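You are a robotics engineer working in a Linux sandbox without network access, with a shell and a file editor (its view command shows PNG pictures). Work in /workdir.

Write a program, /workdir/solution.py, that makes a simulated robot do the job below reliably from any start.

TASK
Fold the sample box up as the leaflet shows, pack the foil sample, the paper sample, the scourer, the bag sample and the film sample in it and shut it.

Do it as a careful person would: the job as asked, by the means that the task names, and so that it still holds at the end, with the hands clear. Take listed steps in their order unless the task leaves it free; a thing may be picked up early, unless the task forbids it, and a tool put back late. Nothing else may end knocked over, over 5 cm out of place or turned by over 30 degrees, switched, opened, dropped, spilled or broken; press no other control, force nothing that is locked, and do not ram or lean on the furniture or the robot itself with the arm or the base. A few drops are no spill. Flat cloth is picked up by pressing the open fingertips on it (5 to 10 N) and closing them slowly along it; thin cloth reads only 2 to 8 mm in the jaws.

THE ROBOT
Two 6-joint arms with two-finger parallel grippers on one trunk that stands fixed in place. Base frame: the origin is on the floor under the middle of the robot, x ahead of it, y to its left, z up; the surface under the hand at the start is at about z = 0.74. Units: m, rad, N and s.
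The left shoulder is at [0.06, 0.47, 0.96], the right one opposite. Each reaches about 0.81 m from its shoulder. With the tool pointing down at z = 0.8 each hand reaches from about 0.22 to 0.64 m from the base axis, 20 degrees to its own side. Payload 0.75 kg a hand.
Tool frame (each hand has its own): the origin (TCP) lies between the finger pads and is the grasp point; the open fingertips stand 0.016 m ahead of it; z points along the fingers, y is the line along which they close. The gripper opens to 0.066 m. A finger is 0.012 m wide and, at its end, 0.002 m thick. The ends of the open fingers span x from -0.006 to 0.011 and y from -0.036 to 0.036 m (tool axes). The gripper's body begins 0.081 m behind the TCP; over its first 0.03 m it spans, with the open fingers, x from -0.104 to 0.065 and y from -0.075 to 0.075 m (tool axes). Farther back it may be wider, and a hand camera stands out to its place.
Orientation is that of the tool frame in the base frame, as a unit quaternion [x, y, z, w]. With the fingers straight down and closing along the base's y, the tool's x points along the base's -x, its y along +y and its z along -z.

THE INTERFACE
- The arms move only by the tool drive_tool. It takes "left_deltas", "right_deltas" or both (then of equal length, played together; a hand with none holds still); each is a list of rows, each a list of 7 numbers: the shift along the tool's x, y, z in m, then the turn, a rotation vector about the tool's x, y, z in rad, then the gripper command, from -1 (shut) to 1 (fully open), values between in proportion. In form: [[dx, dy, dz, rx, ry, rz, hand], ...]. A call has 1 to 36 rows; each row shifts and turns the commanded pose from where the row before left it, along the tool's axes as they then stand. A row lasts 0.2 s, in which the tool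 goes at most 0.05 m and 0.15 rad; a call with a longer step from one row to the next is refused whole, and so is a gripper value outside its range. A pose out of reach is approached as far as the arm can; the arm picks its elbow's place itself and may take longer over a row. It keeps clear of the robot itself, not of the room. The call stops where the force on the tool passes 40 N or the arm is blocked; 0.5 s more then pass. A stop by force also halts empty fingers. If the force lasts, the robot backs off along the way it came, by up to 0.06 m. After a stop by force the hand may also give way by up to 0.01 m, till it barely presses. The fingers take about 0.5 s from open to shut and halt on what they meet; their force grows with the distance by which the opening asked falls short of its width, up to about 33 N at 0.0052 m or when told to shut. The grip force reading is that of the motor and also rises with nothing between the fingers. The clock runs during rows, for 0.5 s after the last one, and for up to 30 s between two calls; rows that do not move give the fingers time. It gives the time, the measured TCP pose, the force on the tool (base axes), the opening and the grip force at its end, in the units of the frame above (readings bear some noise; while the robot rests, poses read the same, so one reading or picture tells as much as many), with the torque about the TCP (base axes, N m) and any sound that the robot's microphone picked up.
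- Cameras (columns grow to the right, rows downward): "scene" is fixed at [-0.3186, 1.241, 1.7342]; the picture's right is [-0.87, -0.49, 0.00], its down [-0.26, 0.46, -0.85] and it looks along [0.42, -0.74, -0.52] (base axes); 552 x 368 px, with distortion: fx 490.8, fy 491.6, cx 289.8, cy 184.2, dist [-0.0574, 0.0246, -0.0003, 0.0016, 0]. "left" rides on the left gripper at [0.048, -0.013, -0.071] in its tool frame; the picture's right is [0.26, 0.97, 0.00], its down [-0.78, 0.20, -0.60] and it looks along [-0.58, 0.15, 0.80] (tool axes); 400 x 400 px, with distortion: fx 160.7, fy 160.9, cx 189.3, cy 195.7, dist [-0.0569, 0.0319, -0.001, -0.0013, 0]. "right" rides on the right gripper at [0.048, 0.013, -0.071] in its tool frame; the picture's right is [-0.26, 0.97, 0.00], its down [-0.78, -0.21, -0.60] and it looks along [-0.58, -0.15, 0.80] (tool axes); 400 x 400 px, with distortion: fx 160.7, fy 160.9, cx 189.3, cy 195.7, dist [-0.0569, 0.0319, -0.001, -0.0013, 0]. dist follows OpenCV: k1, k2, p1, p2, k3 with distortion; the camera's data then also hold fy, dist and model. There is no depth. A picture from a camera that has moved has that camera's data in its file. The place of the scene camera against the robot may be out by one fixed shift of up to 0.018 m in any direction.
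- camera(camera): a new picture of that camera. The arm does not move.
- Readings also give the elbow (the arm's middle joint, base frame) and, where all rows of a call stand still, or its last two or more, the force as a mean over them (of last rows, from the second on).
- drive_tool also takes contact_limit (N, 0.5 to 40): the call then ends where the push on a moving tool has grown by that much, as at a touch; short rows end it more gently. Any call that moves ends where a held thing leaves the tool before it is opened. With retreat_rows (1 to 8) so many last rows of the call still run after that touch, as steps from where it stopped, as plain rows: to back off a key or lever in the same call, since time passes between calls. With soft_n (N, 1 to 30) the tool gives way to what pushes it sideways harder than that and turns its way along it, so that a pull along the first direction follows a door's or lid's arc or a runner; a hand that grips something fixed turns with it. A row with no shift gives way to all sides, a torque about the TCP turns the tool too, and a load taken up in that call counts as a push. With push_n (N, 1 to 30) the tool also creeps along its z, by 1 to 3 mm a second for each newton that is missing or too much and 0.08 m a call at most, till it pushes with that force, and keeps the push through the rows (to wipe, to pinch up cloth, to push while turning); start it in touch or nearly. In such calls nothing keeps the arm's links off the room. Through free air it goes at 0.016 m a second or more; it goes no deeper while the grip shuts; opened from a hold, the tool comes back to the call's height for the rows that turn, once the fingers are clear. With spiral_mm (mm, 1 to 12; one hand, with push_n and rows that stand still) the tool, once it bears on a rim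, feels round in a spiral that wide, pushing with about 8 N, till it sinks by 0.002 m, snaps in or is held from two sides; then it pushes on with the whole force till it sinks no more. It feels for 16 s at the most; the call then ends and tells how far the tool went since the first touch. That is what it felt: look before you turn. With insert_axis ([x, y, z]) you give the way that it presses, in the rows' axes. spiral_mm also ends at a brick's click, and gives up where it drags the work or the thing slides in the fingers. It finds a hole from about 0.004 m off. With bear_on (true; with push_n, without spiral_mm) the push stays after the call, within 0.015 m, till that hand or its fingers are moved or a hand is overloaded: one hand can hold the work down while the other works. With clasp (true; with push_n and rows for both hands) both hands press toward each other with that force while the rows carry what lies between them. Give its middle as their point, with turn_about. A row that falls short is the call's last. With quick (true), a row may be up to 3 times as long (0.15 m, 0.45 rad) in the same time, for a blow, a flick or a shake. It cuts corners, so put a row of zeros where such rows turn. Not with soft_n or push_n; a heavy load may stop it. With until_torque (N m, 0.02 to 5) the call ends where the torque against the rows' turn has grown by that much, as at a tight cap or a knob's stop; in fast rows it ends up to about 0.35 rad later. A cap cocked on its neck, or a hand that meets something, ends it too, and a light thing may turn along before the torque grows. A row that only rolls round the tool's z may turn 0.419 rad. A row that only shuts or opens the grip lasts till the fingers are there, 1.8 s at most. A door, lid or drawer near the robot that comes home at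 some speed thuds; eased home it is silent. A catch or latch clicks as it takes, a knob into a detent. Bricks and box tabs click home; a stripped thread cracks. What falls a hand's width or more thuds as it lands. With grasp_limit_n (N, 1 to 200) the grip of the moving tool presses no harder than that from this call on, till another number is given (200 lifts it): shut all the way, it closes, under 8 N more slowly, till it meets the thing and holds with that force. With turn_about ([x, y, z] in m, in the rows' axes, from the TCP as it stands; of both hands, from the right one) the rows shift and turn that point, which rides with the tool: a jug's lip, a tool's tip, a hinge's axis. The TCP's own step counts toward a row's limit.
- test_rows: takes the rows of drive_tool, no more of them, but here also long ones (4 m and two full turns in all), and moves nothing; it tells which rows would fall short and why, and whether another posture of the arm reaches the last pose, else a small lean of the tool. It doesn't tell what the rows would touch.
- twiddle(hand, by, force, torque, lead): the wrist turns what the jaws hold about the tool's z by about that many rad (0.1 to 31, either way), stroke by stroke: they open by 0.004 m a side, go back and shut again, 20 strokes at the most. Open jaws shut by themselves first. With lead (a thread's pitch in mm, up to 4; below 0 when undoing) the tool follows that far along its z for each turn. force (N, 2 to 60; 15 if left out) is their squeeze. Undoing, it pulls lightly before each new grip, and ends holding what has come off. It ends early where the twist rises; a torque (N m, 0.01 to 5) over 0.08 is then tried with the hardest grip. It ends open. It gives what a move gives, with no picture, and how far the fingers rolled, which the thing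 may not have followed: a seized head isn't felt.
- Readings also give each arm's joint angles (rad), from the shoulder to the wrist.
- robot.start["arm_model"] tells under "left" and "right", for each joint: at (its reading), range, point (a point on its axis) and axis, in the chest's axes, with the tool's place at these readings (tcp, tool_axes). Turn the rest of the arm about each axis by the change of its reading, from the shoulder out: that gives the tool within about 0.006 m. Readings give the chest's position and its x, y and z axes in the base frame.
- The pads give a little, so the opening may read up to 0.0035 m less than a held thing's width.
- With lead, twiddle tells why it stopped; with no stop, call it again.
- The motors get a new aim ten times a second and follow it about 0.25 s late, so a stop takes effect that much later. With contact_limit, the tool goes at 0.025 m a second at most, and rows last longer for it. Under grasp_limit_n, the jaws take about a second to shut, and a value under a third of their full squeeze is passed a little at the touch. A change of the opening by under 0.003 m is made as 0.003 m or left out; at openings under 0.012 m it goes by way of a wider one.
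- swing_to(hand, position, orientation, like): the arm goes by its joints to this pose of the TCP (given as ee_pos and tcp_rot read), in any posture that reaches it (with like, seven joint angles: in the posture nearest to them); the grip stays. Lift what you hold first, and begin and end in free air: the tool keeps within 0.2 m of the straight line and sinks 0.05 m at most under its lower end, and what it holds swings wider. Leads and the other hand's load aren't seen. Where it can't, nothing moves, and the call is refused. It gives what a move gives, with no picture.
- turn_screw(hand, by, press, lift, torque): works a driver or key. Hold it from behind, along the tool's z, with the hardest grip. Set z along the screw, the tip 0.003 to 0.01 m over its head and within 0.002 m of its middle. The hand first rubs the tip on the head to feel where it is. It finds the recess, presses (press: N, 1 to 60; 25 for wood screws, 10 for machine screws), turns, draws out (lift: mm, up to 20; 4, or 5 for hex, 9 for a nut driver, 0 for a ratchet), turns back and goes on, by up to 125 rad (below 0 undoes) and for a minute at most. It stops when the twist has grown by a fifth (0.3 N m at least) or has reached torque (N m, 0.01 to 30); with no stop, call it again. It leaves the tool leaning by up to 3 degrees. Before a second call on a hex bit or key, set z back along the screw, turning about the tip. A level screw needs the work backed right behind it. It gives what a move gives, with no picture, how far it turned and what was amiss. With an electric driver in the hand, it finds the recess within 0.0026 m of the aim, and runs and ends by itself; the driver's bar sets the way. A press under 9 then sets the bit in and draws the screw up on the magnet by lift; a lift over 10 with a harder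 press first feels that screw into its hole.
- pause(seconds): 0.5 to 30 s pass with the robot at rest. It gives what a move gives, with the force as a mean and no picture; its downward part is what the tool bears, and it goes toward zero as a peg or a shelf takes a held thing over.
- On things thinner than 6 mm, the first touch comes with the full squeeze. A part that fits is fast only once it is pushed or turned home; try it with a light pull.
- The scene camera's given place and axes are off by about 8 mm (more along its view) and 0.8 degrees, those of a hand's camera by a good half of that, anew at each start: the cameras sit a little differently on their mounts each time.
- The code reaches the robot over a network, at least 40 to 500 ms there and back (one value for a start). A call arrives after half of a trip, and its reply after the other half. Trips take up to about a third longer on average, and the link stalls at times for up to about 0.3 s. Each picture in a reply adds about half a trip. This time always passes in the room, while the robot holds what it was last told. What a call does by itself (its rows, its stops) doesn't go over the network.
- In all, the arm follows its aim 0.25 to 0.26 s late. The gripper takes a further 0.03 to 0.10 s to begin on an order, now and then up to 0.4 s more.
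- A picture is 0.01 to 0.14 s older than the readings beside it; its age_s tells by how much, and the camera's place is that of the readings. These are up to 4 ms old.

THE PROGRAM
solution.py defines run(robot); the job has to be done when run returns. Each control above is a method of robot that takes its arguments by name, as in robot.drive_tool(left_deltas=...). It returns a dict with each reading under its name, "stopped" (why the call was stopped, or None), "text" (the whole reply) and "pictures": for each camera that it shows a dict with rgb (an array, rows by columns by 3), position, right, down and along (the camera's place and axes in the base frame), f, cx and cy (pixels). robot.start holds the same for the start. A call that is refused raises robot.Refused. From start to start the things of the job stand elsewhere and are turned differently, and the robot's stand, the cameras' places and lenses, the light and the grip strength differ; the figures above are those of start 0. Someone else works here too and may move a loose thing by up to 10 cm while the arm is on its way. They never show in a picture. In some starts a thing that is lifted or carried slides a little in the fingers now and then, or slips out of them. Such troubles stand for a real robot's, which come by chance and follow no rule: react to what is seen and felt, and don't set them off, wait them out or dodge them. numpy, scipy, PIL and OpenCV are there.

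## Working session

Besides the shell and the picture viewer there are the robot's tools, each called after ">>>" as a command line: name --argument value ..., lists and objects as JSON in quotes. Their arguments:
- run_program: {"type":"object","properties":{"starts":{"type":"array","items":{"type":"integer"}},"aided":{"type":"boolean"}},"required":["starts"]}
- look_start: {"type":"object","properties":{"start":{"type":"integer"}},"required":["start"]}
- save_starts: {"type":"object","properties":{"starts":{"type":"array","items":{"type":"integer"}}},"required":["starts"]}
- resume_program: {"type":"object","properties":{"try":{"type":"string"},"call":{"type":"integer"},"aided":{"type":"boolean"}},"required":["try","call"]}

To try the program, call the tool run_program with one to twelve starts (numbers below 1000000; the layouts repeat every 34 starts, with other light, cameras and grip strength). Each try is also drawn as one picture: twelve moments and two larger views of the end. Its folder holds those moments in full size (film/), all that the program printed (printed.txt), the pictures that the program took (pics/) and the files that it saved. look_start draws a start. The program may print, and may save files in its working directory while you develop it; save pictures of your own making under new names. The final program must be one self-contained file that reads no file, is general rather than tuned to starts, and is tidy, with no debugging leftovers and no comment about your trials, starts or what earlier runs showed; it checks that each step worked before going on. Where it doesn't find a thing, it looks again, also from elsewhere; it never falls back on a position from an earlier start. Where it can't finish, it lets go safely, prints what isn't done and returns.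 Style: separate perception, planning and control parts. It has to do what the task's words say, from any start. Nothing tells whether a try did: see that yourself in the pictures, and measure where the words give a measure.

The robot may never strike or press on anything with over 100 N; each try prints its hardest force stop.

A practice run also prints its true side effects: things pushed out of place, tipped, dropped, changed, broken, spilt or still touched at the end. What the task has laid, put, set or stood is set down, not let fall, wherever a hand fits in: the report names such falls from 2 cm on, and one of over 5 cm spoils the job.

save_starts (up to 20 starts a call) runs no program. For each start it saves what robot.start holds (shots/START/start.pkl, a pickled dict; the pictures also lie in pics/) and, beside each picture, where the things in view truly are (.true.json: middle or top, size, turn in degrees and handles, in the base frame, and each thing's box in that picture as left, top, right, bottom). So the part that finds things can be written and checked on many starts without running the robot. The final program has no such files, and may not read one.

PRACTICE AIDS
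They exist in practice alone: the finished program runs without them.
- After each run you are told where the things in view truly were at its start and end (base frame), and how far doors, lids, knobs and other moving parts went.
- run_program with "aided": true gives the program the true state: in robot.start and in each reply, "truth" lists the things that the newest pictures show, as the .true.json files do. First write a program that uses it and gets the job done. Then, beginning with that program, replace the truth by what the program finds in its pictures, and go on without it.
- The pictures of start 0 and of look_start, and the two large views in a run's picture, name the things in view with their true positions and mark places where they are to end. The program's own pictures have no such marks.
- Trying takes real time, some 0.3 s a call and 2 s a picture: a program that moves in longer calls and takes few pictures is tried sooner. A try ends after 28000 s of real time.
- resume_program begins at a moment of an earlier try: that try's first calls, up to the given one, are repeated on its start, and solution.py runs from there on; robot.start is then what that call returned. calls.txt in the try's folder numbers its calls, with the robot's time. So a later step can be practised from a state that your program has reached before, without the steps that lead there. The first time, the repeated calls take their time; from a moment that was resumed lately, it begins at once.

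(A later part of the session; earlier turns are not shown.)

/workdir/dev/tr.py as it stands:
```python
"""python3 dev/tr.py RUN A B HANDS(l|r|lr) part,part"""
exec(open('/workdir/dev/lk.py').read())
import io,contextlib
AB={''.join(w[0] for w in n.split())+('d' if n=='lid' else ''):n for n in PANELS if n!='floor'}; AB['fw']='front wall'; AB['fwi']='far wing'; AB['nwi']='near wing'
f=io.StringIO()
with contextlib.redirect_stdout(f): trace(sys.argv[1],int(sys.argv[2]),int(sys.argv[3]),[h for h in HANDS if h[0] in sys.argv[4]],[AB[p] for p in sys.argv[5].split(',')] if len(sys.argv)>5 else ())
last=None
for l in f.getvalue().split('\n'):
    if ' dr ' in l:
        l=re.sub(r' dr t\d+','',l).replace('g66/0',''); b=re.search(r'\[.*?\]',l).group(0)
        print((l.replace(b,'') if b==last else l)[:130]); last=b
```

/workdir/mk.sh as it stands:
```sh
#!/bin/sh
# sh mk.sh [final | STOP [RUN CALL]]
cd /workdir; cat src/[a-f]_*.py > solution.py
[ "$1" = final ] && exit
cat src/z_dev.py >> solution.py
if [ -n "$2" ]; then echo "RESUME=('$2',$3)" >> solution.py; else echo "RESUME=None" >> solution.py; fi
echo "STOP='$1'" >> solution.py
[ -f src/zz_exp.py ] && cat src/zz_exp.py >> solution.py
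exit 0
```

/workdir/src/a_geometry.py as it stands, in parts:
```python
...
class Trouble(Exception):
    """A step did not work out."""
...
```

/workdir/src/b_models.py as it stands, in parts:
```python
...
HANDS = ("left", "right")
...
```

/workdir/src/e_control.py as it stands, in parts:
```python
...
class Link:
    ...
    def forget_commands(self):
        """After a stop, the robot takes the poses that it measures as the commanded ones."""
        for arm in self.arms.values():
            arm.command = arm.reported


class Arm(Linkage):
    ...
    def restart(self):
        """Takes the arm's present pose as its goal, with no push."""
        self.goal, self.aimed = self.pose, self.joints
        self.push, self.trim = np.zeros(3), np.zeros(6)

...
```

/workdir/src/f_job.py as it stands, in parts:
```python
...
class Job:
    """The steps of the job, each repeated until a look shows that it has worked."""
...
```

```bash
cd /workdir && cat runs/097_start61/out.txt | cut -c1-170; cp runs/096_start61/state_687.pkl runs/097_start61/ 2>/dev/null; python3 dev/tr.py 097_start61 699 720 lr bw,ld,f
```

```text
20 #687 t1163 shut the lid
  #691 t1166 [397.5, 31.1, -0.2] e(-2 2 -0.2) a0.99 ~wt=90/79 ~iw=90/100 ~nbe=99/91
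  #723 t1221 [397.8, 34.4, 0.1] e(-2 2 0.1) a0.99 ~wt=90/80 bw=86/88 ld=91/93 f=88/86 ~nbe=99/90
end #724 t1223 fw=90 wt=80 iw=100 bw=88 ld=93 f=86 fs=89 ffe=90 fbe=90 fw=89 ns=89 nfe=90 nbe=90 nw=90
699 [398 31 -0.1]  l(0 78 62)g0/8 F(-1 1 12) r(-1 -281 29)g0/14 F(-11 -2 8) 17 -1 54 
700   l(0 78 63)g0/8 F(-1 0 12) r(-1 -112 94) F(-11 -9 6) 85 8 54 
701   l(0 78 63)g0/8 F(-2 0 13) r(2 -69 75) F(0 -4 -7) 90 45 54 
702   l(0 78 63)g0/8 F(-0 0 12) r(1 -63 67) F(-11 -12 6) 90 61 54 
703   l(-1 79 63)g0/8 F(7 -4 -11) r(0 -63 67) F(-10 -12 4) 90 62 54 
704   l(-2 100 129)g0/8 F(-2 2 -10) r(-0 -62 66) F(-8 -10 5) 90 62 54 
705   l(2 73 99)g0/8 F(-9 9 8) r(-0 -62 66) F(-8 -9 5) 90 63 99 
706   l(2 76 69)g0/7 F(-8 7 9) r(0 -62 57) F(-14 -18 6) 87 80 101 
707 [398 32 -0.1]  l(-0 106 77)g0/8 F(10 -6 -12) r(0 -62 57) F(-12 -15 5) 87 81 93 
708 [398 34 -0.1]  l(-1 105 78)g0/8 F(9 -5 -12) r(0 -62 50) F(-9 -11 7) 88 88 91 
709   l(-1 105 78)g0/8 F(9 -4 -12) r(-1 -62 48) F(-6 -6 8) 88 90 89 
710   l(-1 105 78)g0/8 F(8 -5 -12) r(-1 -63 46) F(15 16 -7) 88 91 89 
711   l(-1 105 79)g0/8 F(8 -4 -10) r(-3 -83 112) F(9 8 -8) 88 91 89 
712   l(-0 106 79)g0/8 F(6 -3 -10) r(-3 -171 126) F(16 11 -3) 88 91 89 
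713   l(-0 85 82)g0/8 F(-3 3 -10) r(-4 -172 126) F(15 12 -2) 88 91 89 
714   l(-1 67 76)g0/8 F(-10 6 8) r(-4 -171 127) F(12 9 -4) 88 91 89 
715   l(1 67 66)g0/8 F(-9 4 9) r(-4 -172 127) F(12 10 -3) 88 91 88 
716   l(-0 67 61)g0/8 F(4 -3 21) r(-4 -172 127) F(11 8 -5) 88 93 86 
717   l(-0 66 62)g0/8 F(-9 3 7) r(-4 -172 127) F(10 9 -4) 88 93 86 
718   l(-0 68 130)g0/7 F(11 -4 -11) r(-4 -172 128) F(9 8 -5) 88 93 86 
```

```bash
cd /workdir && cat > src/zz_exp.py <<'E'
_load0=_load
def _load(f,robot):
    job,k,n,T=_load0('/workdir/runs/096_start61/state_687.pkl',robot)
    job.link.readings.update(robot.start); job.link.forget_commands()
    for a in job.arms.values(): a.restart()
    job.roles=dict.fromkeys(HANDS,'working')
    return job,k,717,T
_sl=shut_lid; _first=[1,1]
def shut_lid(*a):
    if _first[0]: _first[0]=0; raise Trouble('test')
    return _sl(*a)
_look=Job.look
def _look2(self,*a,**k):
    if _first[1]: _first[1]=0; return
    return _look(self,*a,**k)
Job.look=_look2
_park=Job.park
def _park2(self,arm):
    if not _first[0]: _park(self,arm)
Job.park=_park2
E
sh mk.sh '' 096_start61 717; rm src/zz_exp.py
```

```text
(no output)
```

>>> resume_program --try "096_start61" --call 717 --aided true

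```text
start 61: the program ran to its end; ended at 1292 s after 52 calls; force stops 0; side effects: none; picture: runs/098_start61/film.png
truly, at the start (base frame, m): sample box middle [0.424, -0.045, 0.741], turned 175.0 degrees; foil sample middle [0.339, 0.287, 0.751], turned -5.0 degrees; sample box inside top [0.424, -0.047, 0.743], turned 175.0 degrees; paper sample middle [0.666, 0.237, 0.751], turned 141.0 degrees; scourer middle [0.398, -0.56, 0.751], turned -153.0 degrees; bag sample middle [0.343, -0.48, 0.753], turned -3.0 degrees; film sample middle [0.508, -0.463, 0.753], turned -21.0 degrees; sample box right front ear middle [0.298, 0.082, 0.741], turned to -0.0 degrees (shut 90.0, open 0.0); sample box front wall middle [0.435, 0.071, 0.741], turned to -0.0 degrees (shut 90.0, open 0.0); sample box right side middle [0.288, -0.033, 0.741], turned to 0.0 degrees (shut 90.0, open 0.0); sample box wall top middle [0.437, 0.102, 0.741], turned to -0.0 degrees (shut 90.0, open 0.0); sample box inner wall middle [0.44, 0.132, 0.741], turned to -0.0 degrees (shut 90.0, open 0.0); sample box right lid wing middle [0.278, -0.265, 0.741], turned to 0.0 degrees (shut 90.0, open 0.0); sample box lid middle [0.404, -0.272, 0.741], turned to 0.0 degrees (shut 90.0, open 0.0); sample box lid flap middle [0.395, -0.379, 0.741], turned to 0.0 degrees (shut 90.0, open 0.0); sample box right back ear middle [0.278, -0.148, 0.741], turned to 0.0 degrees (shut 90.0, open 0.0)
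truly, at the end (base frame, m): sample box middle [0.404, 0.037, 0.741], turned 180.0 degrees; foil sample middle [0.467, 0.027, 0.754], turned 90.0 degrees; sample box inside top [0.404, 0.036, 0.743], turned 180.0 degrees; paper sample middle [0.422, 0.024, 0.754], turned 90.0 degrees; scourer middle [0.44, 0.016, 0.776], turned 90.0 degrees; bag sample middle [0.379, 0.03, 0.756], turned -91.0 degrees; film sample middle [0.338, 0.023, 0.756], turned -90.0 degrees; sample box wall top middle [0.404, 0.123, 0.797], turned to 80.3 degrees (shut 90.0, open 0.0); sample box front wall middle [0.404, 0.127, 0.769], turned to 89.6 degrees (shut 90.0, open 0.0); sample box inner wall middle [0.404, 0.12, 0.771], turned to 100.0 degrees (shut 90.0, open 0.0); sample box lid flap middle [0.404, 0.116, 0.771], turned to 85.6 degrees (shut 90.0, open 0.0); sample box back wall middle [0.403, -0.053, 0.769], turned to 87.7 degrees (shut 90.0, open 0.0); sample box lid middle [0.404, 0.03, 0.795], turned to 92.9 degrees (shut 90.0, open 0.0); sample box right back ear middle [0.323, -0.048, 0.769], turned to 89.7 degrees (shut 90.0, open 0.0); sample box right lid wing middle [0.299, 0.034, 0.774], turned to 89.6 degrees (shut 90.0, open 0.0); sample box right side middle [0.294, 0.038, 0.769], turned to 89.4 degrees (shut 90.0, open 0.0)
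truly, parts that move: sample box right front ear turns from 90 (shut) to 0 (open) degrees: -0 at the start, -0 to -0 on the way, -0 at the end; sample box front wall turns from 90 (shut) to 0 (open) degrees: -0 at the start, -0 to 89.7 on the way, 89.6 at the end; sample box right side turns from 90 (shut) to 0 (open) degrees: 0 at the start, 0 to 89.4 on the way, 89.4 at the end; sample box wall top turns from 90 (shut) to 0 (open) degrees: -0 at the start, -0 to 80.3 on the way, 80.3 at the end; sample box inner wall turns from 90 (shut) to 0 (open) degrees: -0 at the start, -0 to 100.4 on the way, 100 at the end; sample box right lid wing turns from 90 (shut) to 0 (open) degrees: 0 at the start, 0 to 89.7 on the way, 89.6 at the end; sample box lid turns from 90 (shut) to 0 (open) degrees: 0 at the start, -1.4 to 92.9 on the way, 92.9 at the end; sample box lid flap turns from 90 (shut) to 0 (open) degrees: 0 at the start, 0 to 105.8 on the way, 85.6 at the end
Backing off: test
```

```bash
cd /workdir && d=$(ls -d runs/* | tail -1); cat $d/out.txt | cut -c1-170
```

```text
20 #717 t1212 shut the lid
 ! Backing off: test
  #732 t1232 [400.1, 37.5, -0.2] e(-2 3 -0.2) a0.99 ~wt=90/79 ~iw=90/100 bw=47/48 ld=42/41 f=42/55 ~nbe=99/89
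  #737 t1237 [399.1, 37.4, -0.1] e(-3 3 -0.1) a0.95 ~wt=90/79 ~iw=90/100 ~f=42/55 ~nbe=99/89
  #768 t1289 [401.3, 40.0, 0.3] e(-3 3 0.3) a0.99 ~wt=90/80 ~iw=90/100 bw=86/88 ld=91/93 f=88/86 ~nbe=99/90
end #769 t1291 fw=90 wt=80 iw=100 bw=88 ld=93 f=86 fs=89 ffe=90 fbe=90 fw=89 ns=89 nfe=90 nbe=90 nw=90
```

```bash
cd /workdir && sh mk.sh '' && cp -r src tmp/src_099
```

```text
(no output)
```

>>> run_program --starts '[64,65,66,67,80,75,57,51,103,108,112,116]' --aided true

```text
start 64: the program ran to its end; ended at 1330 s after 696 calls; force stops 0; side effects: none; picture: runs/099_start64/film.png
truly, at the start (base frame, m): sample box middle [0.402, 0.035, 0.741], turned -178.0 degrees; foil sample middle [0.289, 0.366, 0.751], turned -47.0 degrees; sample box inside top [0.402, 0.034, 0.743], turned -178.0 degrees; paper sample middle [0.447, 0.398, 0.751], turned 17.0 degrees; bag sample middle [0.29, -0.388, 0.753], turned -31.0 degrees; film sample middle [0.573, -0.345, 0.753], turned 13.0 degrees; sample box lid middle [0.411, -0.193, 0.741], turned to 0.0 degrees (shut 90.0, open 0.0); sample box right lid wing middle [0.285, -0.201, 0.741], turned to 0.0 degrees (shut 90.0, open 0.0); sample box lid flap middle [0.415, -0.3, 0.741], turned to 0.0 degrees (shut 90.0, open 0.0); sample box back wall middle [0.407, -0.081, 0.741], turned to -0.0 degrees (shut 90.0, open 0.0); sample box right back ear middle [0.27, -0.085, 0.741], turned to 0.0 degrees (shut 90.0, open 0.0); sample box left lid wing middle [0.537, -0.191, 0.741], turned to 0.0 degrees (shut 90.0, open 0.0); sample box right front ear middle [0.261, 0.145, 0.741], turned to -0.0 degrees (shut 90.0, open 0.0); sample box front wall middle [0.397, 0.152, 0.741], turned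 to -0.0 degrees (shut 90.0, open 0.0); sample box wall top middle [0.396, 0.183, 0.741], turned to -0.0 degrees (shut 90.0, open 0.0); sample box inner wall middle [0.395, 0.213, 0.741], turned to -0.0 degrees (shut 90.0, open 0.0)
truly, at the end (base frame, m): sample box middle [0.396, 0.031, 0.741], turned 180.0 degrees; foil sample middle [0.459, 0.018, 0.754], turned 89.0 degrees; sample box inside top [0.396, 0.029, 0.743], turned 180.0 degrees; paper sample middle [0.413, 0.016, 0.754], turned 90.0 degrees; sample box wall top middle [0.397, 0.117, 0.797], turned to 82.1 degrees (shut 90.0, open 0.0); sample box front wall middle [0.397, 0.12, 0.769], turned to 89.6 degrees (shut 90.0, open 0.0); sample box inner wall middle [0.397, 0.113, 0.77], turned to 98.3 degrees (shut 90.0, open 0.0); sample box back wall middle [0.396, -0.06, 0.769], turned to 87.7 degrees (shut 90.0, open 0.0); sample box right back ear middle [0.316, -0.055, 0.769], turned to 89.5 degrees (shut 90.0, open 0.0); sample box lid middle [0.396, 0.024, 0.795], turned to 93.0 degrees (shut 90.0, open 0.0); sample box left back ear middle [0.475, -0.056, 0.769], turned to 89.5 degrees (shut 90.0, open 0.0); sample box right lid wing middle [0.291, 0.027, 0.774], turned to 88.3 degrees (shut 90.0, open 0.0); sample box right side middle [0.287, 0.031, 0.769], turned to 89.6 degrees (shut 90.0, open 0.0); sample box left lid wing middle [0.501, 0.026, 0.774], turned to 89.6 degrees (shut 90.0, open 0.0); sample box left side middle [0.505, 0.03, 0.769], turned to 90.4 degrees (shut 90.0, open 0.0); guide bar middle [0.539, 0.669, 0.751], turned 0.0 degrees
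truly, parts that move: sample box lid turns from 90 (shut) to 0 (open) degrees: 0 at the start, -1.3 to 93 on the way, 93 at the end; sample box right lid wing turns from 90 (shut) to 0 (open) degrees: 0 at the start, 0 to 169.7 on the way, 88.3 at the end; sample box lid flap turns from 90 (shut) to 0 (open) degrees: 0 at the start, 0 to 112.3 on the way, 85.6 at the end; sample box back wall turns from 90 (shut) to 0 (open) degrees: -0 at the start, -0.1 to 90.5 on the way, 87.7 at the end; sample box right back ear turns from 90 (shut) to 0 (open) degrees: 0 at the start, -73.7 to 172 on the way, 89.5 at the end; sample box left lid wing turns from 90 (shut) to 0 (open) degrees: 0 at the start, 0 to 172 on the way, 89.6 at the end; sample box right front ear turns from 90 (shut) to 0 (open) degrees: -0 at the start, -73.7 to 172 on the way, 89.6 at the end; sample box front wall turns from 90 (shut) to 0 (open) degrees: -0 at the start, -0.1 to 90.5 on the way, 89.6 at the end

start 65: the program ran to its end; ended at 1093 s after 634 calls; force stops 0; side effects: none; picture: runs/099_start65/film.png
truly, at the start (base frame, m): sample box middle [0.391, 0.066, 0.741], turned -166.0 degrees; foil sample middle [0.386, 0.408, 0.751], turned 75.0 degrees; sample box inside top [0.391, 0.065, 0.743], turned -166.0 degrees; paper sample middle [0.607, 0.36, 0.751], turned -158.0 degrees; scourer middle [0.576, -0.427, 0.751], turned -3.0 degrees; bag sample middle [0.317, -0.397, 0.753], turned -2.0 degrees; film sample middle [0.656, -0.329, 0.753], turned 14.0 degrees; sample box right lid wing middle [0.325, -0.189, 0.741], turned to 0.0 degrees (shut 90.0, open 0.0); sample box lid middle [0.446, -0.155, 0.741], turned to 0.0 degrees (shut 90.0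, open 0.0); sample box front wall middle [0.362, 0.18, 0.741], turned to -0.0 degrees (shut 90.0, open 0.0); sample box lid flap middle [0.472, -0.259, 0.741], turned to 0.0 degrees (shut 90.0, open 0.0); sample box wall top middle [0.355, 0.21, 0.741], turned to -0.0 degrees (shut 90.0, open 0.0); sample box right front ear middle [0.23, 0.145, 0.741], turned to -0.0 degrees (shut 90.0, open 0.0); sample box inner wall middle [0.347, 0.239, 0.741], turned to -0.0 degrees (shut 90.0, open 0.0); sample box right back ear middle [0.286, -0.079, 0.741], turned to 0.0 degrees (shut 90.0, open 0.0); sample box right side middle [0.258, 0.033, 0.741], turned to 0.0 degrees (shut 90.0, open 0.0)
truly, at the end (base frame, m): sample box middle [0.394, 0.029, 0.741], turned 180.0 degrees; foil sample middle [0.459, 0.019, 0.754], turned 89.0 degrees; sample box inside top [0.394, 0.028, 0.743], turned 180.0 degrees; paper sample middle [0.411, 0.015, 0.754], turned 89.0 degrees; sample box wall top middle [0.395, 0.115, 0.797], turned to 77.7 degrees (shut 90.0, open 0.0); sample box inner wall middle [0.395, 0.112, 0.771], turned to 102.5 degrees (shut 90.0, open 0.0); sample box back wall middle [0.393, -0.061, 0.769], turned to 87.7 degrees (shut 90.0, open 0.0); sample box right back ear middle [0.314, -0.056, 0.769], turned to 89.5 degrees (shut 90.0, open 0.0); sample box lid middle [0.394, 0.022, 0.796], turned to 92.7 degrees (shut 90.0, open 0.0); sample box left back ear middle [0.473, -0.057, 0.769], turned to 89.5 degrees (shut 90.0, open 0.0); sample box right lid wing middle [0.29, 0.026, 0.774], turned to 90.2 degrees (shut 90.0, open 0.0); sample box right side middle [0.285, 0.03, 0.769], turned to 89.7 degrees (shut 90.0, open 0.0); sample box left side middle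 [0.503, 0.029, 0.769], turned to 89.9 degrees (shut 90.0, open 0.0)
truly, parts that move: sample box right lid wing turns from 90 (shut) to 0 (open) degrees: 0 at the start, 0 to 172 on the way, 90.2 at the end; sample box lid turns from 90 (shut) to 0 (open) degrees: 0 at the start, -1.7 to 92.7 on the way, 92.7 at the end; sample box front wall turns from 90 (shut) to 0 (open) degrees: -0 at the start, -0.1 to 90.5 on the way, 89.7 at the end; sample box lid flap turns from 90 (shut) to 0 (open) degrees: 0 at the start, 0 to 112.7 on the way, 85.9 at the end; sample box wall top turns from 90 (shut) to 0 (open) degrees: -0 at the start, -0.6 to 83.6 on the way, 77.7 at the end; sample box right front ear turns from 90 (shut) to 0 (open) degrees: -0 at the start, -74.9 to 172 on the way, 89.6 at the end; sample box inner wall turns from 90 (shut) to 0 (open) degrees: -0 at the start, -0.1 to 133.5 on the way, 102.5 at the end; sample box right back ear turns from 90 (shut) to 0 (open) degrees: 0 at the start, -74.8 to 172 on the way, 89.5 at the end

start 66: the program ran to its end; ended at 1302 s after 802 calls; force stops 0; side effects: none; picture: runs/099_start66/film.png
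truly, at the start (base frame, m): sample box middle [0.448, 0.053, 0.741], turned 175.0 degrees; foil sample middle [0.294, 0.334, 0.751], turned 67.0 degrees; sample box inside top [0.447, 0.052, 0.743], turned 175.0 degrees; paper sample middle [0.421, 0.419, 0.751], turned 57.0 degrees; scourer middle [0.48, -0.469, 0.751], turned -12.0 degrees; bag sample middle [0.279, -0.374, 0.753], turned 6.0 degrees; film sample middle [0.494, -0.352, 0.753], turned 4.0 degrees; sample box lid middle [0.428, -0.174, 0.741], turned to 0.0 degrees (shut 90.0, open 0.0); sample box right lid wing middle [0.303, -0.167, 0.741], turned to 0.0 degrees (shut 90.0, open 0.0); sample box lid flap middle [0.419, -0.281, 0.741], turned to 0.0 degrees (shut 90.0, open 0.0); sample box right side middle [0.311, 0.065, 0.741], turned to 0.0 degrees (shut 90.0, open 0.0); sample box back wall middle [0.438, -0.063, 0.741], turned to -0.0 degrees (shut 90.0, open 0.0); sample box right front ear middle [0.321, 0.179, 0.741], turned to -0.0 degrees (shut 90.0, open 0.0); sample box right back ear middle [0.302, -0.05, 0.741], turned to 0.0 degrees (shut 90.0, open 0.0); sample box left lid wing middle [0.554, -0.188, 0.741], turned to 0.0 degrees (shut 90.0, open 0.0); sample box front wall middle [0.457, 0.17, 0.741], turned to -0.0 degrees (shut 90.0, open 0.0)
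truly, at the end (base frame, m): sample box middle [0.394, 0.041, 0.741], turned -179.0 degrees; foil sample middle [0.458, 0.028, 0.754], turned 90.0 degrees; sample box inside top [0.394, 0.039, 0.743], turned -179.0 degrees; paper sample middle [0.412, 0.027, 0.754], turned 91.0 degrees; sample box wall top middle [0.392, 0.127, 0.797], turned to 80.6 degrees (shut 90.0, open 0.0); sample box front wall middle [0.392, 0.13, 0.769], turned to 89.6 degrees (shut 90.0, open 0.0); sample box inner wall middle [0.392, 0.124, 0.771], turned to 99.7 degrees (shut 90.0, open 0.0); sample box back wall middle [0.396, -0.049, 0.769], turned to 87.7 degrees (shut 90.0, open 0.0); sample box right back ear middle [0.316, -0.047, 0.769], turned to 89.5 degrees (shut 90.0, open 0.0); sample box lid middle [0.394, 0.034, 0.795], turned to 93.0 degrees (shut 90.0, open 0.0); sample box left back ear middle [0.475, -0.044, 0.769], turned to 89.5 degrees (shut 90.0, open 0.0); sample box right lid wing middle [0.289, 0.035, 0.774], turned to 88.9 degrees (shut 90.0, open 0.0); sample box right side middle [0.285, 0.039, 0.769], turned to 89.8 degrees (shut 90.0, open 0.0); sample box left lid wing middle [0.499, 0.039, 0.774], turned to 88.1 degrees (shut 90.0, open 0.0); sample box left side middle [0.503, 0.043, 0.769], turned to 89.8 degrees (shut 90.0, open 0.0); guide bar middle [0.539, 0.669, 0.751], turned 0.0 degrees
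truly, parts that move: sample box lid turns from 90 (shut) to 0 (open) degrees: 0 at the start, -1.2 to 93 on the way, 93 at the end; sample box right lid wing turns from 90 (shut) to 0 (open) degrees: 0 at the start, -0.1 to 166.8 on the way, 88.9 at the end; sample box lid flap turns from 90 (shut) to 0 (open) degrees: 0 at the start, 0 to 106.8 on the way, 85.6 at the end; sample box right side turns from 90 (shut) to 0 (open) degrees: 0 at the start, 0 to 160.8 on the way, 89.8 at the end; sample box back wall turns from 90 (shut) to 0 (open) degrees: -0 at the start, -0.1 to 90.5 on the way, 87.7 at the end; sample box right front ear turns from 90 (shut) to 0 (open) degrees: -0 at the start, -76.1 to 172 on the way, 89.6 at the end; sample box right back ear turns from 90 (shut) to 0 (open) degrees: 0 at the start, -76 to 172 on the way, 89.5 at the end; sample box left lid wing turns from 90 (shut) to 0 (open) degrees: 0 at the start, 0 to 172 on the way, 88.1 at the end

start 67: the program ran to its end; ended at 1133 s after 698 calls; force stops 0; side effects: none; picture: runs/099_start67/film.png
truly, at the start (base frame, m): sample box middle [0.447, 0.021, 0.742], turned -173.0 degrees; foil sample middle [0.5, 0.424, 0.751], turned -78.0 degrees; sample box inside top [0.447, 0.02, 0.743], turned -173.0 degrees; paper sample middle [0.436, 0.3, 0.751], turned 17.0 degrees; scourer middle [0.569, -0.506, 0.751], turned -99.0 degrees; bag sample middle [0.32, -0.393, 0.753], turned 11.0 degrees; film sample middle [0.587, -0.399, 0.753], turned -6.0 degrees; sample box right lid wing middle [0.352, -0.225, 0.741], turned to 0.0 degrees (shut 90.0, open 0.0); sample box right side middle [0.311, 0.004, 0.742], turned to 0.0 degrees (shut 90.0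, open 0.0); sample box right front ear middle [0.296, 0.118, 0.742], turned to 0.0 degrees (shut 90.0, open 0.0); sample box right back ear middle [0.326, -0.111, 0.742], turned to 0.0 degrees (shut 90.0, open 0.0); sample box lid middle [0.476, -0.205, 0.741], turned to 0.0 degrees (shut 90.0, open 0.0); sample box front wall middle [0.432, 0.137, 0.741], turned to 0.0 degrees (shut 90.0, open 0.0); sample box wall top middle [0.428, 0.168, 0.741], turned to 0.0 degrees (shut 90.0, open 0.0); sample box back wall middle [0.462, -0.094, 0.741], turned to -0.0 degrees (shut 90.0, open 0.0); sample box lid flap middle [0.49, -0.311, 0.742], turned to 0.0 degrees (shut 90.0, open 0.0)
truly, at the end (base frame, m): sample box middle [0.386, 0.036, 0.741], turned -180.0 degrees; foil sample middle [0.452, 0.025, 0.754], turned -90.0 degrees; sample box inside top [0.386, 0.034, 0.743], turned -180.0 degrees; paper sample middle [0.407, 0.02, 0.754], turned 91.0 degrees; sample box wall top middle [0.385, 0.122, 0.797], turned to 82.1 degrees (shut 90.0, open 0.0); sample box front wall middle [0.385, 0.125, 0.769], turned to 89.6 degrees (shut 90.0, open 0.0); sample box inner wall middle [0.385, 0.119, 0.77], turned to 98.3 degrees (shut 90.0, open 0.0); sample box lid flap middle [0.386, 0.114, 0.767], turned to 84.1 degrees (shut 90.0, open 0.0); sample box back wall middle [0.387, -0.054, 0.769], turned to 87.8 degrees (shut 90.0, open 0.0); sample box right back ear middle [0.307, -0.051, 0.769], turned to 89.5 degrees (shut 90.0, open 0.0); sample box lid middle [0.386, 0.029, 0.793], turned to 94.4 degrees (shut 90.0, open 0.0); sample box left back ear middle [0.466, -0.049, 0.769], turned to 89.5 degrees (shut 90.0, open 0.0); sample box right side middle [0.277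, 0.035, 0.769], turned to 89.6 degrees (shut 90.0, open 0.0); sample box right lid wing middle [0.282, 0.031, 0.772], turned to 89.8 degrees (shut 90.0, open 0.0); sample box left side middle [0.495, 0.037, 0.769], turned to 89.9 degrees (shut 90.0, open 0.0); sample box left lid wing middle [0.491, 0.032, 0.772], turned to 88.6 degrees (shut 90.0, open 0.0)
truly, parts that move: sample box right lid wing turns from 90 (shut) to 0 (open) degrees: 0 at the start, 0 to 170.5 on the way, 89.8 at the end; sample box right side turns from 90 (shut) to 0 (open) degrees: 0 at the start, 0 to 160 on the way, 89.6 at the end; sample box right front ear turns from 90 (shut) to 0 (open) degrees: 0 at the start, -72.2 to 172 on the way, 89.6 at the end; sample box right back ear turns from 90 (shut) to 0 (open) degrees: 0 at the start, -72.2 to 172 on the way, 89.5 at the end; sample box lid turns from 90 (shut) to 0 (open) degrees: 0 at the start, -1.4 to 94.4 on the way, 94.4 at the end; sample box front wall turns from 90 (shut) to 0 (open) degrees: 0 at the start, -0.1 to 90.5 on the way, 89.6 at the end; sample box wall top turns from 90 (shut) to 0 (open) degrees: 0 at the start, -0.1 to 82.1 on the way, 82.1 at the end; sample box back wall turns from 90 (shut) to 0 (open) degrees: -0 at the start, -0.1 to 90.5 on the way, 87.8 at the end

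start 80: the program ran to its end; ended at 1003 s after 662 calls; force stops 0; side effects: none; picture: runs/099_start80/film.png
truly, at the start (base frame, m): sample box middle [0.381, 0.021, 0.741], turned 178.0 degrees; foil sample middle [0.408, 0.361, 0.751], turned -145.0 degrees; sample box inside top [0.381, 0.02, 0.743], turned 178.0 degrees; paper sample middle [0.596, 0.328, 0.751], turned -147.0 degrees; scourer middle [0.441, -0.547, 0.751], turned -35.0 degrees; bag sample middle [0.327, -0.404, 0.753], turned -16.0 degrees; film sample middle [0.508, -0.361, 0.753], turned 31.0 degrees; sample box lid flap middle [0.372, -0.314, 0.741], turned to 0.0 degrees (shut 90.0, open 0.0); sample box left lid wing middle [0.501, -0.213, 0.741], turned to 0.0 degrees (shut 90.0, open 0.0); sample box lid middle [0.375, -0.207, 0.741], turned to 0.0 degrees (shut 90.0, open 0.0); sample box front wall middle [0.384, 0.138, 0.741], turned to -0.0 degrees (shut 90.0, open 0.0); sample box wall top middle [0.385, 0.169, 0.741], turned to -0.0 degrees (shut 90.0, open 0.0); sample box right front ear middle [0.248, 0.14, 0.741], turned to -0.0 degrees (shut 90.0, open 0.0); sample box inner wall middle [0.386, 0.199, 0.741], turned to -0.0 degrees (shut 90.0, open 0.0); sample box left back ear middle [0.515, -0.097, 0.741], turned to 0.0 degrees (shut 90.0, open 0.0); sample box back wall middle [0.378, -0.095, 0.741], turned to -0.0 degrees (shut 90.0, open 0.0)
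truly, at the end (base frame, m): sample box middle [0.39, 0.031, 0.741], turned 179.0 degrees; foil sample middle [0.452, 0.022, 0.754], turned -92.0 degrees; sample box inside top [0.39, 0.029, 0.743], turned 179.0 degrees; paper sample middle [0.406, 0.018, 0.754], turned 89.0 degrees; sample box wall top middle [0.391, 0.117, 0.797], turned to 78.7 degrees (shut 90.0, open 0.0); sample box front wall middle [0.391, 0.12, 0.769], turned to 89.7 degrees (shut 90.0, open 0.0); sample box inner wall middle [0.391, 0.114, 0.771], turned to 101.6 degrees (shut 90.0, open 0.0); sample box back wall middle [0.388, -0.059, 0.769], turned to 88.8 degrees (shut 90.0, open 0.0); sample box right back ear middle [0.308, -0.053, 0.769], turned to 89.5 degrees (shut 90.0, open 0.0); sample box lid middle [0.39, 0.025, 0.796], turned to 91.6 degrees (shut 90.0, open 0.0); sample box left back ear middle [0.468, -0.056, 0.769], turned to 89.5 degrees (shut 90.0, open 0.0); sample box right lid wing middle [0.285, 0.03, 0.774], turned to 90.1 degrees (shut 90.0, open 0.0); sample box right side middle [0.28, 0.033, 0.769], turned to 89.3 degrees (shut 90.0, open 0.0); sample box left lid wing middle [0.495, 0.026, 0.774], turned to 88.5 degrees (shut 90.0, open 0.0); sample box left side middle [0.499, 0.029, 0.769], turned to 89.3 degrees (shut 90.0, open 0.0)
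truly, parts that move: sample box lid flap turns from 90 (shut) to 0 (open) degrees: 0 at the start, 0 to 110.2 on the way, 87.1 at the end; sample box left lid wing turns from 90 (shut) to 0 (open) degrees: 0 at the start, 0 to 172 on the way, 88.5 at the end; sample box lid turns from 90 (shut) to 0 (open) degrees: 0 at the start, -1.4 to 91.6 on the way, 91.6 at the end; sample box front wall turns from 90 (shut) to 0 (open) degrees: -0 at the start, -0.1 to 90.5 on the way, 89.7 at the end; sample box wall top turns from 90 (shut) to 0 (open) degrees: -0 at the start, -0 to 81 on the way, 78.7 at the end; sample box right front ear turns from 90 (shut) to 0 (open) degrees: -0 at the start, -69.6 to 172 on the way, 89.6 at the end; sample box inner wall turns from 90 (shut) to 0 (open) degrees: -0 at the start, -0.1 to 127 on the way, 101.6 at the end; sample box left back ear turns from 90 (shut) to 0 (open) degrees: 0 at the start, -75.3 to 172 on the way, 89.5 at the end

start 75: the program ran to its end; ended at 1239 s after 712 calls; force stops 0; side effects: none; picture: runs/099_start75/film.png
truly, at the start (base frame, m): sample box middle [0.383, 0.061, 0.741], turned 167.0 degrees; foil sample middle [0.421, 0.372, 0.751], turned -85.0 degrees; sample box inside top [0.382, 0.06, 0.743], turned 167.0 degrees; paper sample middle [0.558, 0.312, 0.751], turned 82.0 degrees; scourer middle [0.537, -0.557, 0.751], turned -163.0 degrees; bag sample middle [0.354, -0.336, 0.753], turned 14.0 degrees; film sample middle [0.502, -0.405, 0.753], turned 7.0 degrees; sample box left lid wing middle [0.454, -0.193, 0.741], turned to 0.0 degrees (shut 90.0, open 0.0); sample box lid flap middle [0.307, -0.265, 0.741], turned to 0.0 degrees (shut 90.0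, open 0.0); sample box lid middle [0.331, -0.161, 0.741], turned to 0.0 degrees (shut 90.0, open 0.0); sample box right side middle [0.249, 0.092, 0.741], turned to 0.0 degrees (shut 90.0, open 0.0); sample box left back ear middle [0.49, -0.081, 0.741], turned to 0.0 degrees (shut 90.0, open 0.0); sample box back wall middle [0.356, -0.053, 0.741], turned to -0.0 degrees (shut 90.0, open 0.0); sample box right back ear middle [0.224, -0.02, 0.741], turned to 0.0 degrees (shut 90.0, open 0.0); sample box right front ear middle [0.275, 0.204, 0.741], turned to -0.0 degrees (shut 90.0, open 0.0); sample box right lid wing middle [0.208, -0.136, 0.741], turned to 0.0 degrees (shut 90.0, open 0.0)
truly, at the end (base frame, m): sample box middle [0.399, 0.028, 0.741], turned -179.0 degrees; foil sample middle [0.46, 0.02, 0.754], turned -90.0 degrees; sample box inside top [0.399, 0.027, 0.743], turned -179.0 degrees; paper sample middle [0.414, 0.02, 0.754], turned 90.0 degrees; sample box wall top middle [0.398, 0.114, 0.797], turned to 80.5 degrees (shut 90.0, open 0.0); sample box front wall middle [0.397, 0.118, 0.769], turned to 89.6 degrees (shut 90.0, open 0.0); sample box inner wall middle [0.398, 0.111, 0.771], turned to 99.9 degrees (shut 90.0, open 0.0); sample box lid flap middle [0.398, 0.107, 0.771], turned to 85.7 degrees (shut 90.0, open 0.0); sample box back wall middle [0.4, -0.062, 0.769], turned to 87.8 degrees (shut 90.0, open 0.0); sample box right back ear middle [0.32, -0.058, 0.769], turned to 89.8 degrees (shut 90.0, open 0.0); sample box lid middle [0.399, 0.021, 0.795], turned to 92.9 degrees (shut 90.0, open 0.0); sample box left back ear middle [0.479, -0.056, 0.769], turned to 90.0 degrees (shut 90.0, open 0.0); sample box right lid wing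 middle [0.293, 0.023, 0.774], turned to 88.1 degrees (shut 90.0, open 0.0); sample box right side middle [0.289, 0.027, 0.769], turned to 89.7 degrees (shut 90.0, open 0.0); sample box left side middle [0.508, 0.03, 0.769], turned to 90.0 degrees (shut 90.0, open 0.0)
truly, parts that move: sample box left lid wing turns from 90 (shut) to 0 (open) degrees: 0 at the start, 0 to 172 on the way, 89.6 at the end; sample box lid flap turns from 90 (shut) to 0 (open) degrees: 0 at the start, 0 to 114.1 on the way, 85.7 at the end; sample box lid turns from 90 (shut) to 0 (open) degrees: 0 at the start, -1.6 to 92.9 on the way, 92.9 at the end; sample box right side turns from 90 (shut) to 0 (open) degrees: 0 at the start, 0 to 159.9 on the way, 89.7 at the end; sample box left back ear turns from 90 (shut) to 0 (open) degrees: 0 at the start, -72.7 to 172 on the way, 90 at the end; sample box back wall turns from 90 (shut) to 0 (open) degrees: -0 at the start, -0.2 to 90.6 on the way, 87.8 at the end; sample box right back ear turns from 90 (shut) to 0 (open) degrees: 0 at the start, -72.7 to 172 on the way, 89.8 at the end; sample box right front ear turns from 90 (shut) to 0 (open) degrees: -0 at the start, -72.7 to 172 on the way, 89.6 at the end

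start 57: the program ran to its end; ended at 1116 s after 689 calls; force stops 0; side effects: none; picture: runs/099_start57/film.png
truly, at the start (base frame, m): sample box middle [0.456, 0.043, 0.741], turned 163.0 degrees; foil sample middle [0.316, 0.35, 0.751], turned 160.0 degrees; sample box inside top [0.456, 0.041, 0.743], turned 163.0 degrees; paper sample middle [0.642, 0.382, 0.751], turned 120.0 degrees; scourer middle [0.439, -0.538, 0.751], turned 138.0 degrees; bag sample middle [0.341, -0.433, 0.753], turned -33.0 degrees; film sample middle [0.501, -0.41, 0.753], turned -4.0 degrees; sample box right front ear middle [0.359, 0.193, 0.741], turned to -0.0 degrees (shut 90.0, open 0.0); sample box right side middle [0.325, 0.082, 0.741], turned to 0.0 degrees (shut 90.0, open 0.0); sample box front wall middle [0.49, 0.155, 0.741], turned to -0.0 degrees (shut 90.0, open 0.0); sample box wall top middle [0.499, 0.184, 0.741], turned to -0.0 degrees (shut 90.0, open 0.0); sample box lid middle [0.39, -0.176, 0.741], turned to 0.0 degrees (shut 90.0, open 0.0); sample box lid flap middle [0.359, -0.278, 0.741], turned to 0.0 degrees (shut 90.0, open 0.0); sample box inner wall middle [0.507, 0.213, 0.741], turned to -0.0 degrees (shut 90.0, open 0.0); sample box left lid wing middle [0.51, -0.215, 0.741], turned to 0.0 degrees (shut 90.0, open 0.0); sample box right back ear middle [0.292, -0.028, 0.741], turned to 0.0 degrees (shut 90.0, open 0.0)
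truly, at the end (base frame, m): sample box middle [0.398, 0.033, 0.741], turned -180.0 degrees; foil sample middle [0.461, 0.024, 0.754], turned -90.0 degrees; sample box inside top [0.398, 0.031, 0.743], turned -180.0 degrees; paper sample middle [0.415, 0.021, 0.754], turned 90.0 degrees; sample box wall top middle [0.398, 0.119, 0.797], turned to 76.6 degrees (shut 90.0, open 0.0); sample box front wall middle [0.398, 0.122, 0.769], turned to 89.7 degrees (shut 90.0, open 0.0); sample box inner wall middle [0.398, 0.116, 0.771], turned to 103.7 degrees (shut 90.0, open 0.0); sample box back wall middle [0.399, -0.057, 0.769], turned to 87.7 degrees (shut 90.0, open 0.0); sample box right back ear middle [0.319, -0.054, 0.769], turned to 89.5 degrees (shut 90.0, open 0.0); sample box lid middle [0.398, 0.026, 0.796], turned to 92.7 degrees (shut 90.0, open 0.0); sample box left back ear middle [0.478, -0.052, 0.769], turned to 89.5 degrees (shut 90.0, open 0.0); sample box right lid wing middle [0.294, 0.028, 0.774], turned to 89.3 degrees (shut 90.0, open 0.0); sample box right side middle [0.289, 0.032, 0.769], turned to 90.0 degrees (shut 90.0, open 0.0); sample box left lid wing middle [0.503, 0.03, 0.774], turned to 88.8 degrees (shut 90.0, open 0.0); sample box left side middle [0.507, 0.034, 0.769], turned to 90.7 degrees (shut 90.0, open 0.0); guide bar middle [0.589, 0.619, 0.751], turned 0.0 degrees
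truly, parts that move: sample box right front ear turns from 90 (shut) to 0 (open) degrees: -0 at the start, -74.5 to 172 on the way, 89.6 at the end; sample box right side turns from 90 (shut) to 0 (open) degrees: 0 at the start, 0 to 160.1 on the way, 90 at the end; sample box front wall turns from 90 (shut) to 0 (open) degrees: -0 at the start, -0.1 to 90.6 on the way, 89.7 at the end; sample box wall top turns from 90 (shut) to 0 (open) degrees: -0 at the start, -0 to 81.2 on the way, 76.6 at the end; sample box lid turns from 90 (shut) to 0 (open) degrees: 0 at the start, -1.4 to 92.7 on the way, 92.7 at the end; sample box lid flap turns from 90 (shut) to 0 (open) degrees: 0 at the start, 0 to 109.1 on the way, 53.9 at the end; sample box inner wall turns from 90 (shut) to 0 (open) degrees: -0 at the start, -0.1 to 132.3 on the way, 103.7 at the end; sample box left lid wing turns from 90 (shut) to 0 (open) degrees: 0 at the start, 0 to 172 on the way, 88.8 at the end

start 51: the program ran to its end; ended at 1042 s after 676 calls; force stops 0; side effects: none; picture: runs/099_start51/film.png
truly, at the start (base frame, m): sample box middle [0.409, 0.051, 0.741], turned -177.0 degrees; foil sample middle [0.383, 0.307, 0.751], turned -9.0 degrees; sample box inside top [0.409, 0.049, 0.743], turned -177.0 degrees; paper sample middle [0.472, 0.426, 0.751], turned -175.0 degrees; scourer middle [0.436, -0.513, 0.751], turned -113.0 degrees; bag sample middle [0.315, -0.364, 0.753], turned 2.0 degrees; film sample middle [0.511, -0.367, 0.753], turned 20.0 degrees; sample box lid middle [0.419, -0.177, 0.741], turned to 0.0 degrees (shut 90.0, open 0.0); sample box right lid wing middle [0.294, -0.187, 0.741], turned to 0.0 degrees (shut 90.0, open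 0.0); sample box lid flap middle [0.424, -0.284, 0.741], turned to 0.0 degrees (shut 90.0, open 0.0); sample box right front ear middle [0.267, 0.159, 0.741], turned to -0.0 degrees (shut 90.0, open 0.0); sample box front wall middle [0.403, 0.167, 0.741], turned to -0.0 degrees (shut 90.0, open 0.0); sample box back wall middle [0.414, -0.066, 0.741], turned to -0.0 degrees (shut 90.0, open 0.0); sample box right side middle [0.272, 0.044, 0.741], turned to 0.0 degrees (shut 90.0, open 0.0); sample box right back ear middle [0.278, -0.071, 0.741], turned to 0.0 degrees (shut 90.0, open 0.0); sample box wall top middle [0.402, 0.198, 0.741], turned to -0.0 degrees (shut 90.0, open 0.0)
truly, at the end (base frame, m): sample box middle [0.396, 0.036, 0.741], turned -180.0 degrees; foil sample middle [0.46, 0.025, 0.754], turned 90.0 degrees; sample box inside top [0.396, 0.034, 0.743], turned -180.0 degrees; paper sample middle [0.414, 0.022, 0.754], turned -89.0 degrees; sample box wall top middle [0.396, 0.121, 0.797], turned to 81.2 degrees (shut 90.0, open 0.0); sample box front wall middle [0.396, 0.125, 0.769], turned to 89.6 degrees (shut 90.0, open 0.0); sample box inner wall middle [0.396, 0.118, 0.77], turned to 99.2 degrees (shut 90.0, open 0.0); sample box lid flap middle [0.396, 0.114, 0.771], turned to 85.6 degrees (shut 90.0, open 0.0); sample box back wall middle [0.396, -0.055, 0.769], turned to 87.7 degrees (shut 90.0, open 0.0); sample box right back ear middle [0.316, -0.05, 0.769], turned to 89.5 degrees (shut 90.0, open 0.0); sample box lid middle [0.396, 0.028, 0.796], turned to 92.9 degrees (shut 90.0, open 0.0); sample box left back ear middle [0.476, -0.05, 0.769], turned to 89.5 degrees (shut 90.0, open 0.0); sample box right lid wing middle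 [0.291, 0.031, 0.774], turned to 89.6 degrees (shut 90.0, open 0.0); sample box right side middle [0.287, 0.035, 0.769], turned to 89.4 degrees (shut 90.0, open 0.0); sample box left side middle [0.505, 0.036, 0.769], turned to 89.4 degrees (shut 90.0, open 0.0)
truly, parts that move: sample box lid turns from 90 (shut) to 0 (open) degrees: 0 at the start, -1.2 to 92.9 on the way, 92.9 at the end; sample box right lid wing turns from 90 (shut) to 0 (open) degrees: 0 at the start, 0 to 172 on the way, 89.6 at the end; sample box lid flap turns from 90 (shut) to 0 (open) degrees: 0 at the start, 0 to 107.9 on the way, 85.6 at the end; sample box right front ear turns from 90 (shut) to 0 (open) degrees: -0 at the start, -74.3 to 172 on the way, 89.6 at the end; sample box front wall turns from 90 (shut) to 0 (open) degrees: -0 at the start, -0.1 to 90.5 on the way, 89.6 at the end; sample box back wall turns from 90 (shut) to 0 (open) degrees: -0 at the start, -0.1 to 90.5 on the way, 87.7 at the end; sample box right side turns from 90 (shut) to 0 (open) degrees: 0 at the start, 0 to 160.5 on the way, 89.4 at the end; sample box right back ear turns from 90 (shut) to 0 (open) degrees: 0 at the start, -74.3 to 172 on the way, 89.5 at the end

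start 103: the program ran to its end; ended at 1104 s after 740 calls; force stops 0; side effects: none; picture: runs/099_start103/film.png
truly, at the start (base frame, m): sample box middle [0.373, 0.047, 0.741], turned -166.0 degrees; foil sample middle [0.329, 0.342, 0.751], turned 95.0 degrees; sample box inside top [0.373, 0.045, 0.743], turned -166.0 degrees; paper sample middle [0.59, 0.302, 0.751], turned -25.0 degrees; scourer middle [0.303, -0.51, 0.751], turned 119.0 degrees; bag sample middle [0.262, -0.367, 0.753], turned 13.0 degrees; film sample middle [0.445, -0.403, 0.753], turned -18.0 degrees; sample box right lid wing middle [0.306, -0.208, 0.741], turned to 0.0 degrees (shut 90.0, open 0.0); sample box lid flap middle [0.453, -0.279, 0.741], turned to 0.0 degrees (shut 90.0, open 0.0); sample box lid middle [0.427, -0.175, 0.741], turned to 0.0 degrees (shut 90.0, open 0.0); sample box right back ear middle [0.268, -0.097, 0.741], turned to 0.0 degrees (shut 90.0, open 0.0); sample box right side middle [0.24, 0.014, 0.741], turned to 0.0 degrees (shut 90.0, open 0.0); sample box back wall middle [0.401, -0.067, 0.741], turned to -0.0 degrees (shut 90.0, open 0.0); sample box left lid wing middle [0.551, -0.148, 0.741], turned to 0.0 degrees (shut 90.0, open 0.0); sample box right front ear middle [0.213, 0.126, 0.741], turned to -0.0 degrees (shut 90.0, open 0.0); sample box front wall middle [0.345, 0.16, 0.741], turned to -0.0 degrees (shut 90.0, open 0.0)
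truly, at the end (base frame, m): sample box middle [0.384, 0.031, 0.741], turned -180.0 degrees; foil sample middle [0.447, 0.02, 0.754], turned 90.0 degrees; sample box inside top [0.384, 0.03, 0.743], turned -180.0 degrees; paper sample middle [0.402, 0.023, 0.754], turned -91.0 degrees; sample box wall top middle [0.384, 0.117, 0.797], turned to 86.9 degrees (shut 90.0, open 0.0); sample box front wall middle [0.384, 0.121, 0.769], turned to 89.5 degrees (shut 90.0, open 0.0); sample box lid flap middle [0.384, 0.11, 0.771], turned to 85.5 degrees (shut 90.0, open 0.0); sample box back wall middle [0.384, -0.059, 0.769], turned to 87.7 degrees (shut 90.0, open 0.0); sample box right back ear middle [0.305, -0.055, 0.769], turned to 89.5 degrees (shut 90.0, open 0.0); sample box lid middle [0.384, 0.024, 0.795], turned to 93.0 degrees (shut 90.0, open 0.0); sample box left back ear middle [0.464, -0.054, 0.769], turned to 89.5 degrees (shut 90.0, open 0.0); sample box right lid wing middle [0.279, 0.027, 0.774], turned to 88.7 degrees (shut 90.0, open 0.0); sample box right side middle [0.275, 0.031, 0.769], turned to 89.4 degrees (shut 90.0, open 0.0); sample box left lid wing middle [0.49, 0.027, 0.774], turned to 88.3 degrees (shut 90.0, open 0.0); sample box left side middle [0.493, 0.032, 0.769], turned to 90.5 degrees (shut 90.0, open 0.0); guide bar middle [0.489, 0.669, 0.751], turned 0.0 degrees
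truly, parts that move: sample box right lid wing turns from 90 (shut) to 0 (open) degrees: 0 at the start, 0 to 171.8 on the way, 88.7 at the end; sample box lid flap turns from 90 (shut) to 0 (open) degrees: 0 at the start, 0 to 110.1 on the way, 85.5 at the end; sample box lid turns from 90 (shut) to 0 (open) degrees: 0 at the start, -1.2 to 93 on the way, 93 at the end; sample box right back ear turns from 90 (shut) to 0 (open) degrees: 0 at the start, -75.8 to 172 on the way, 89.5 at the end; sample box right side turns from 90 (shut) to 0 (open) degrees: 0 at the start, 0 to 160.8 on the way, 89.4 at the end; sample box back wall turns from 90 (shut) to 0 (open) degrees: -0 at the start, -0.1 to 90.5 on the way, 87.7 at the end; sample box left lid wing turns from 90 (shut) to 0 (open) degrees: 0 at the start, 0 to 172 on the way, 88.3 at the end; sample box right front ear turns from 90 (shut) to 0 (open) degrees: -0 at the start, -75.9 to 172 on the way, 89.6 at the end
Backing off: the foil sample has slipped out

start 108: the program ran to its end; ended at 1228 s after 730 calls; force stops 0; side effects: none; picture: runs/099_start108/film.png
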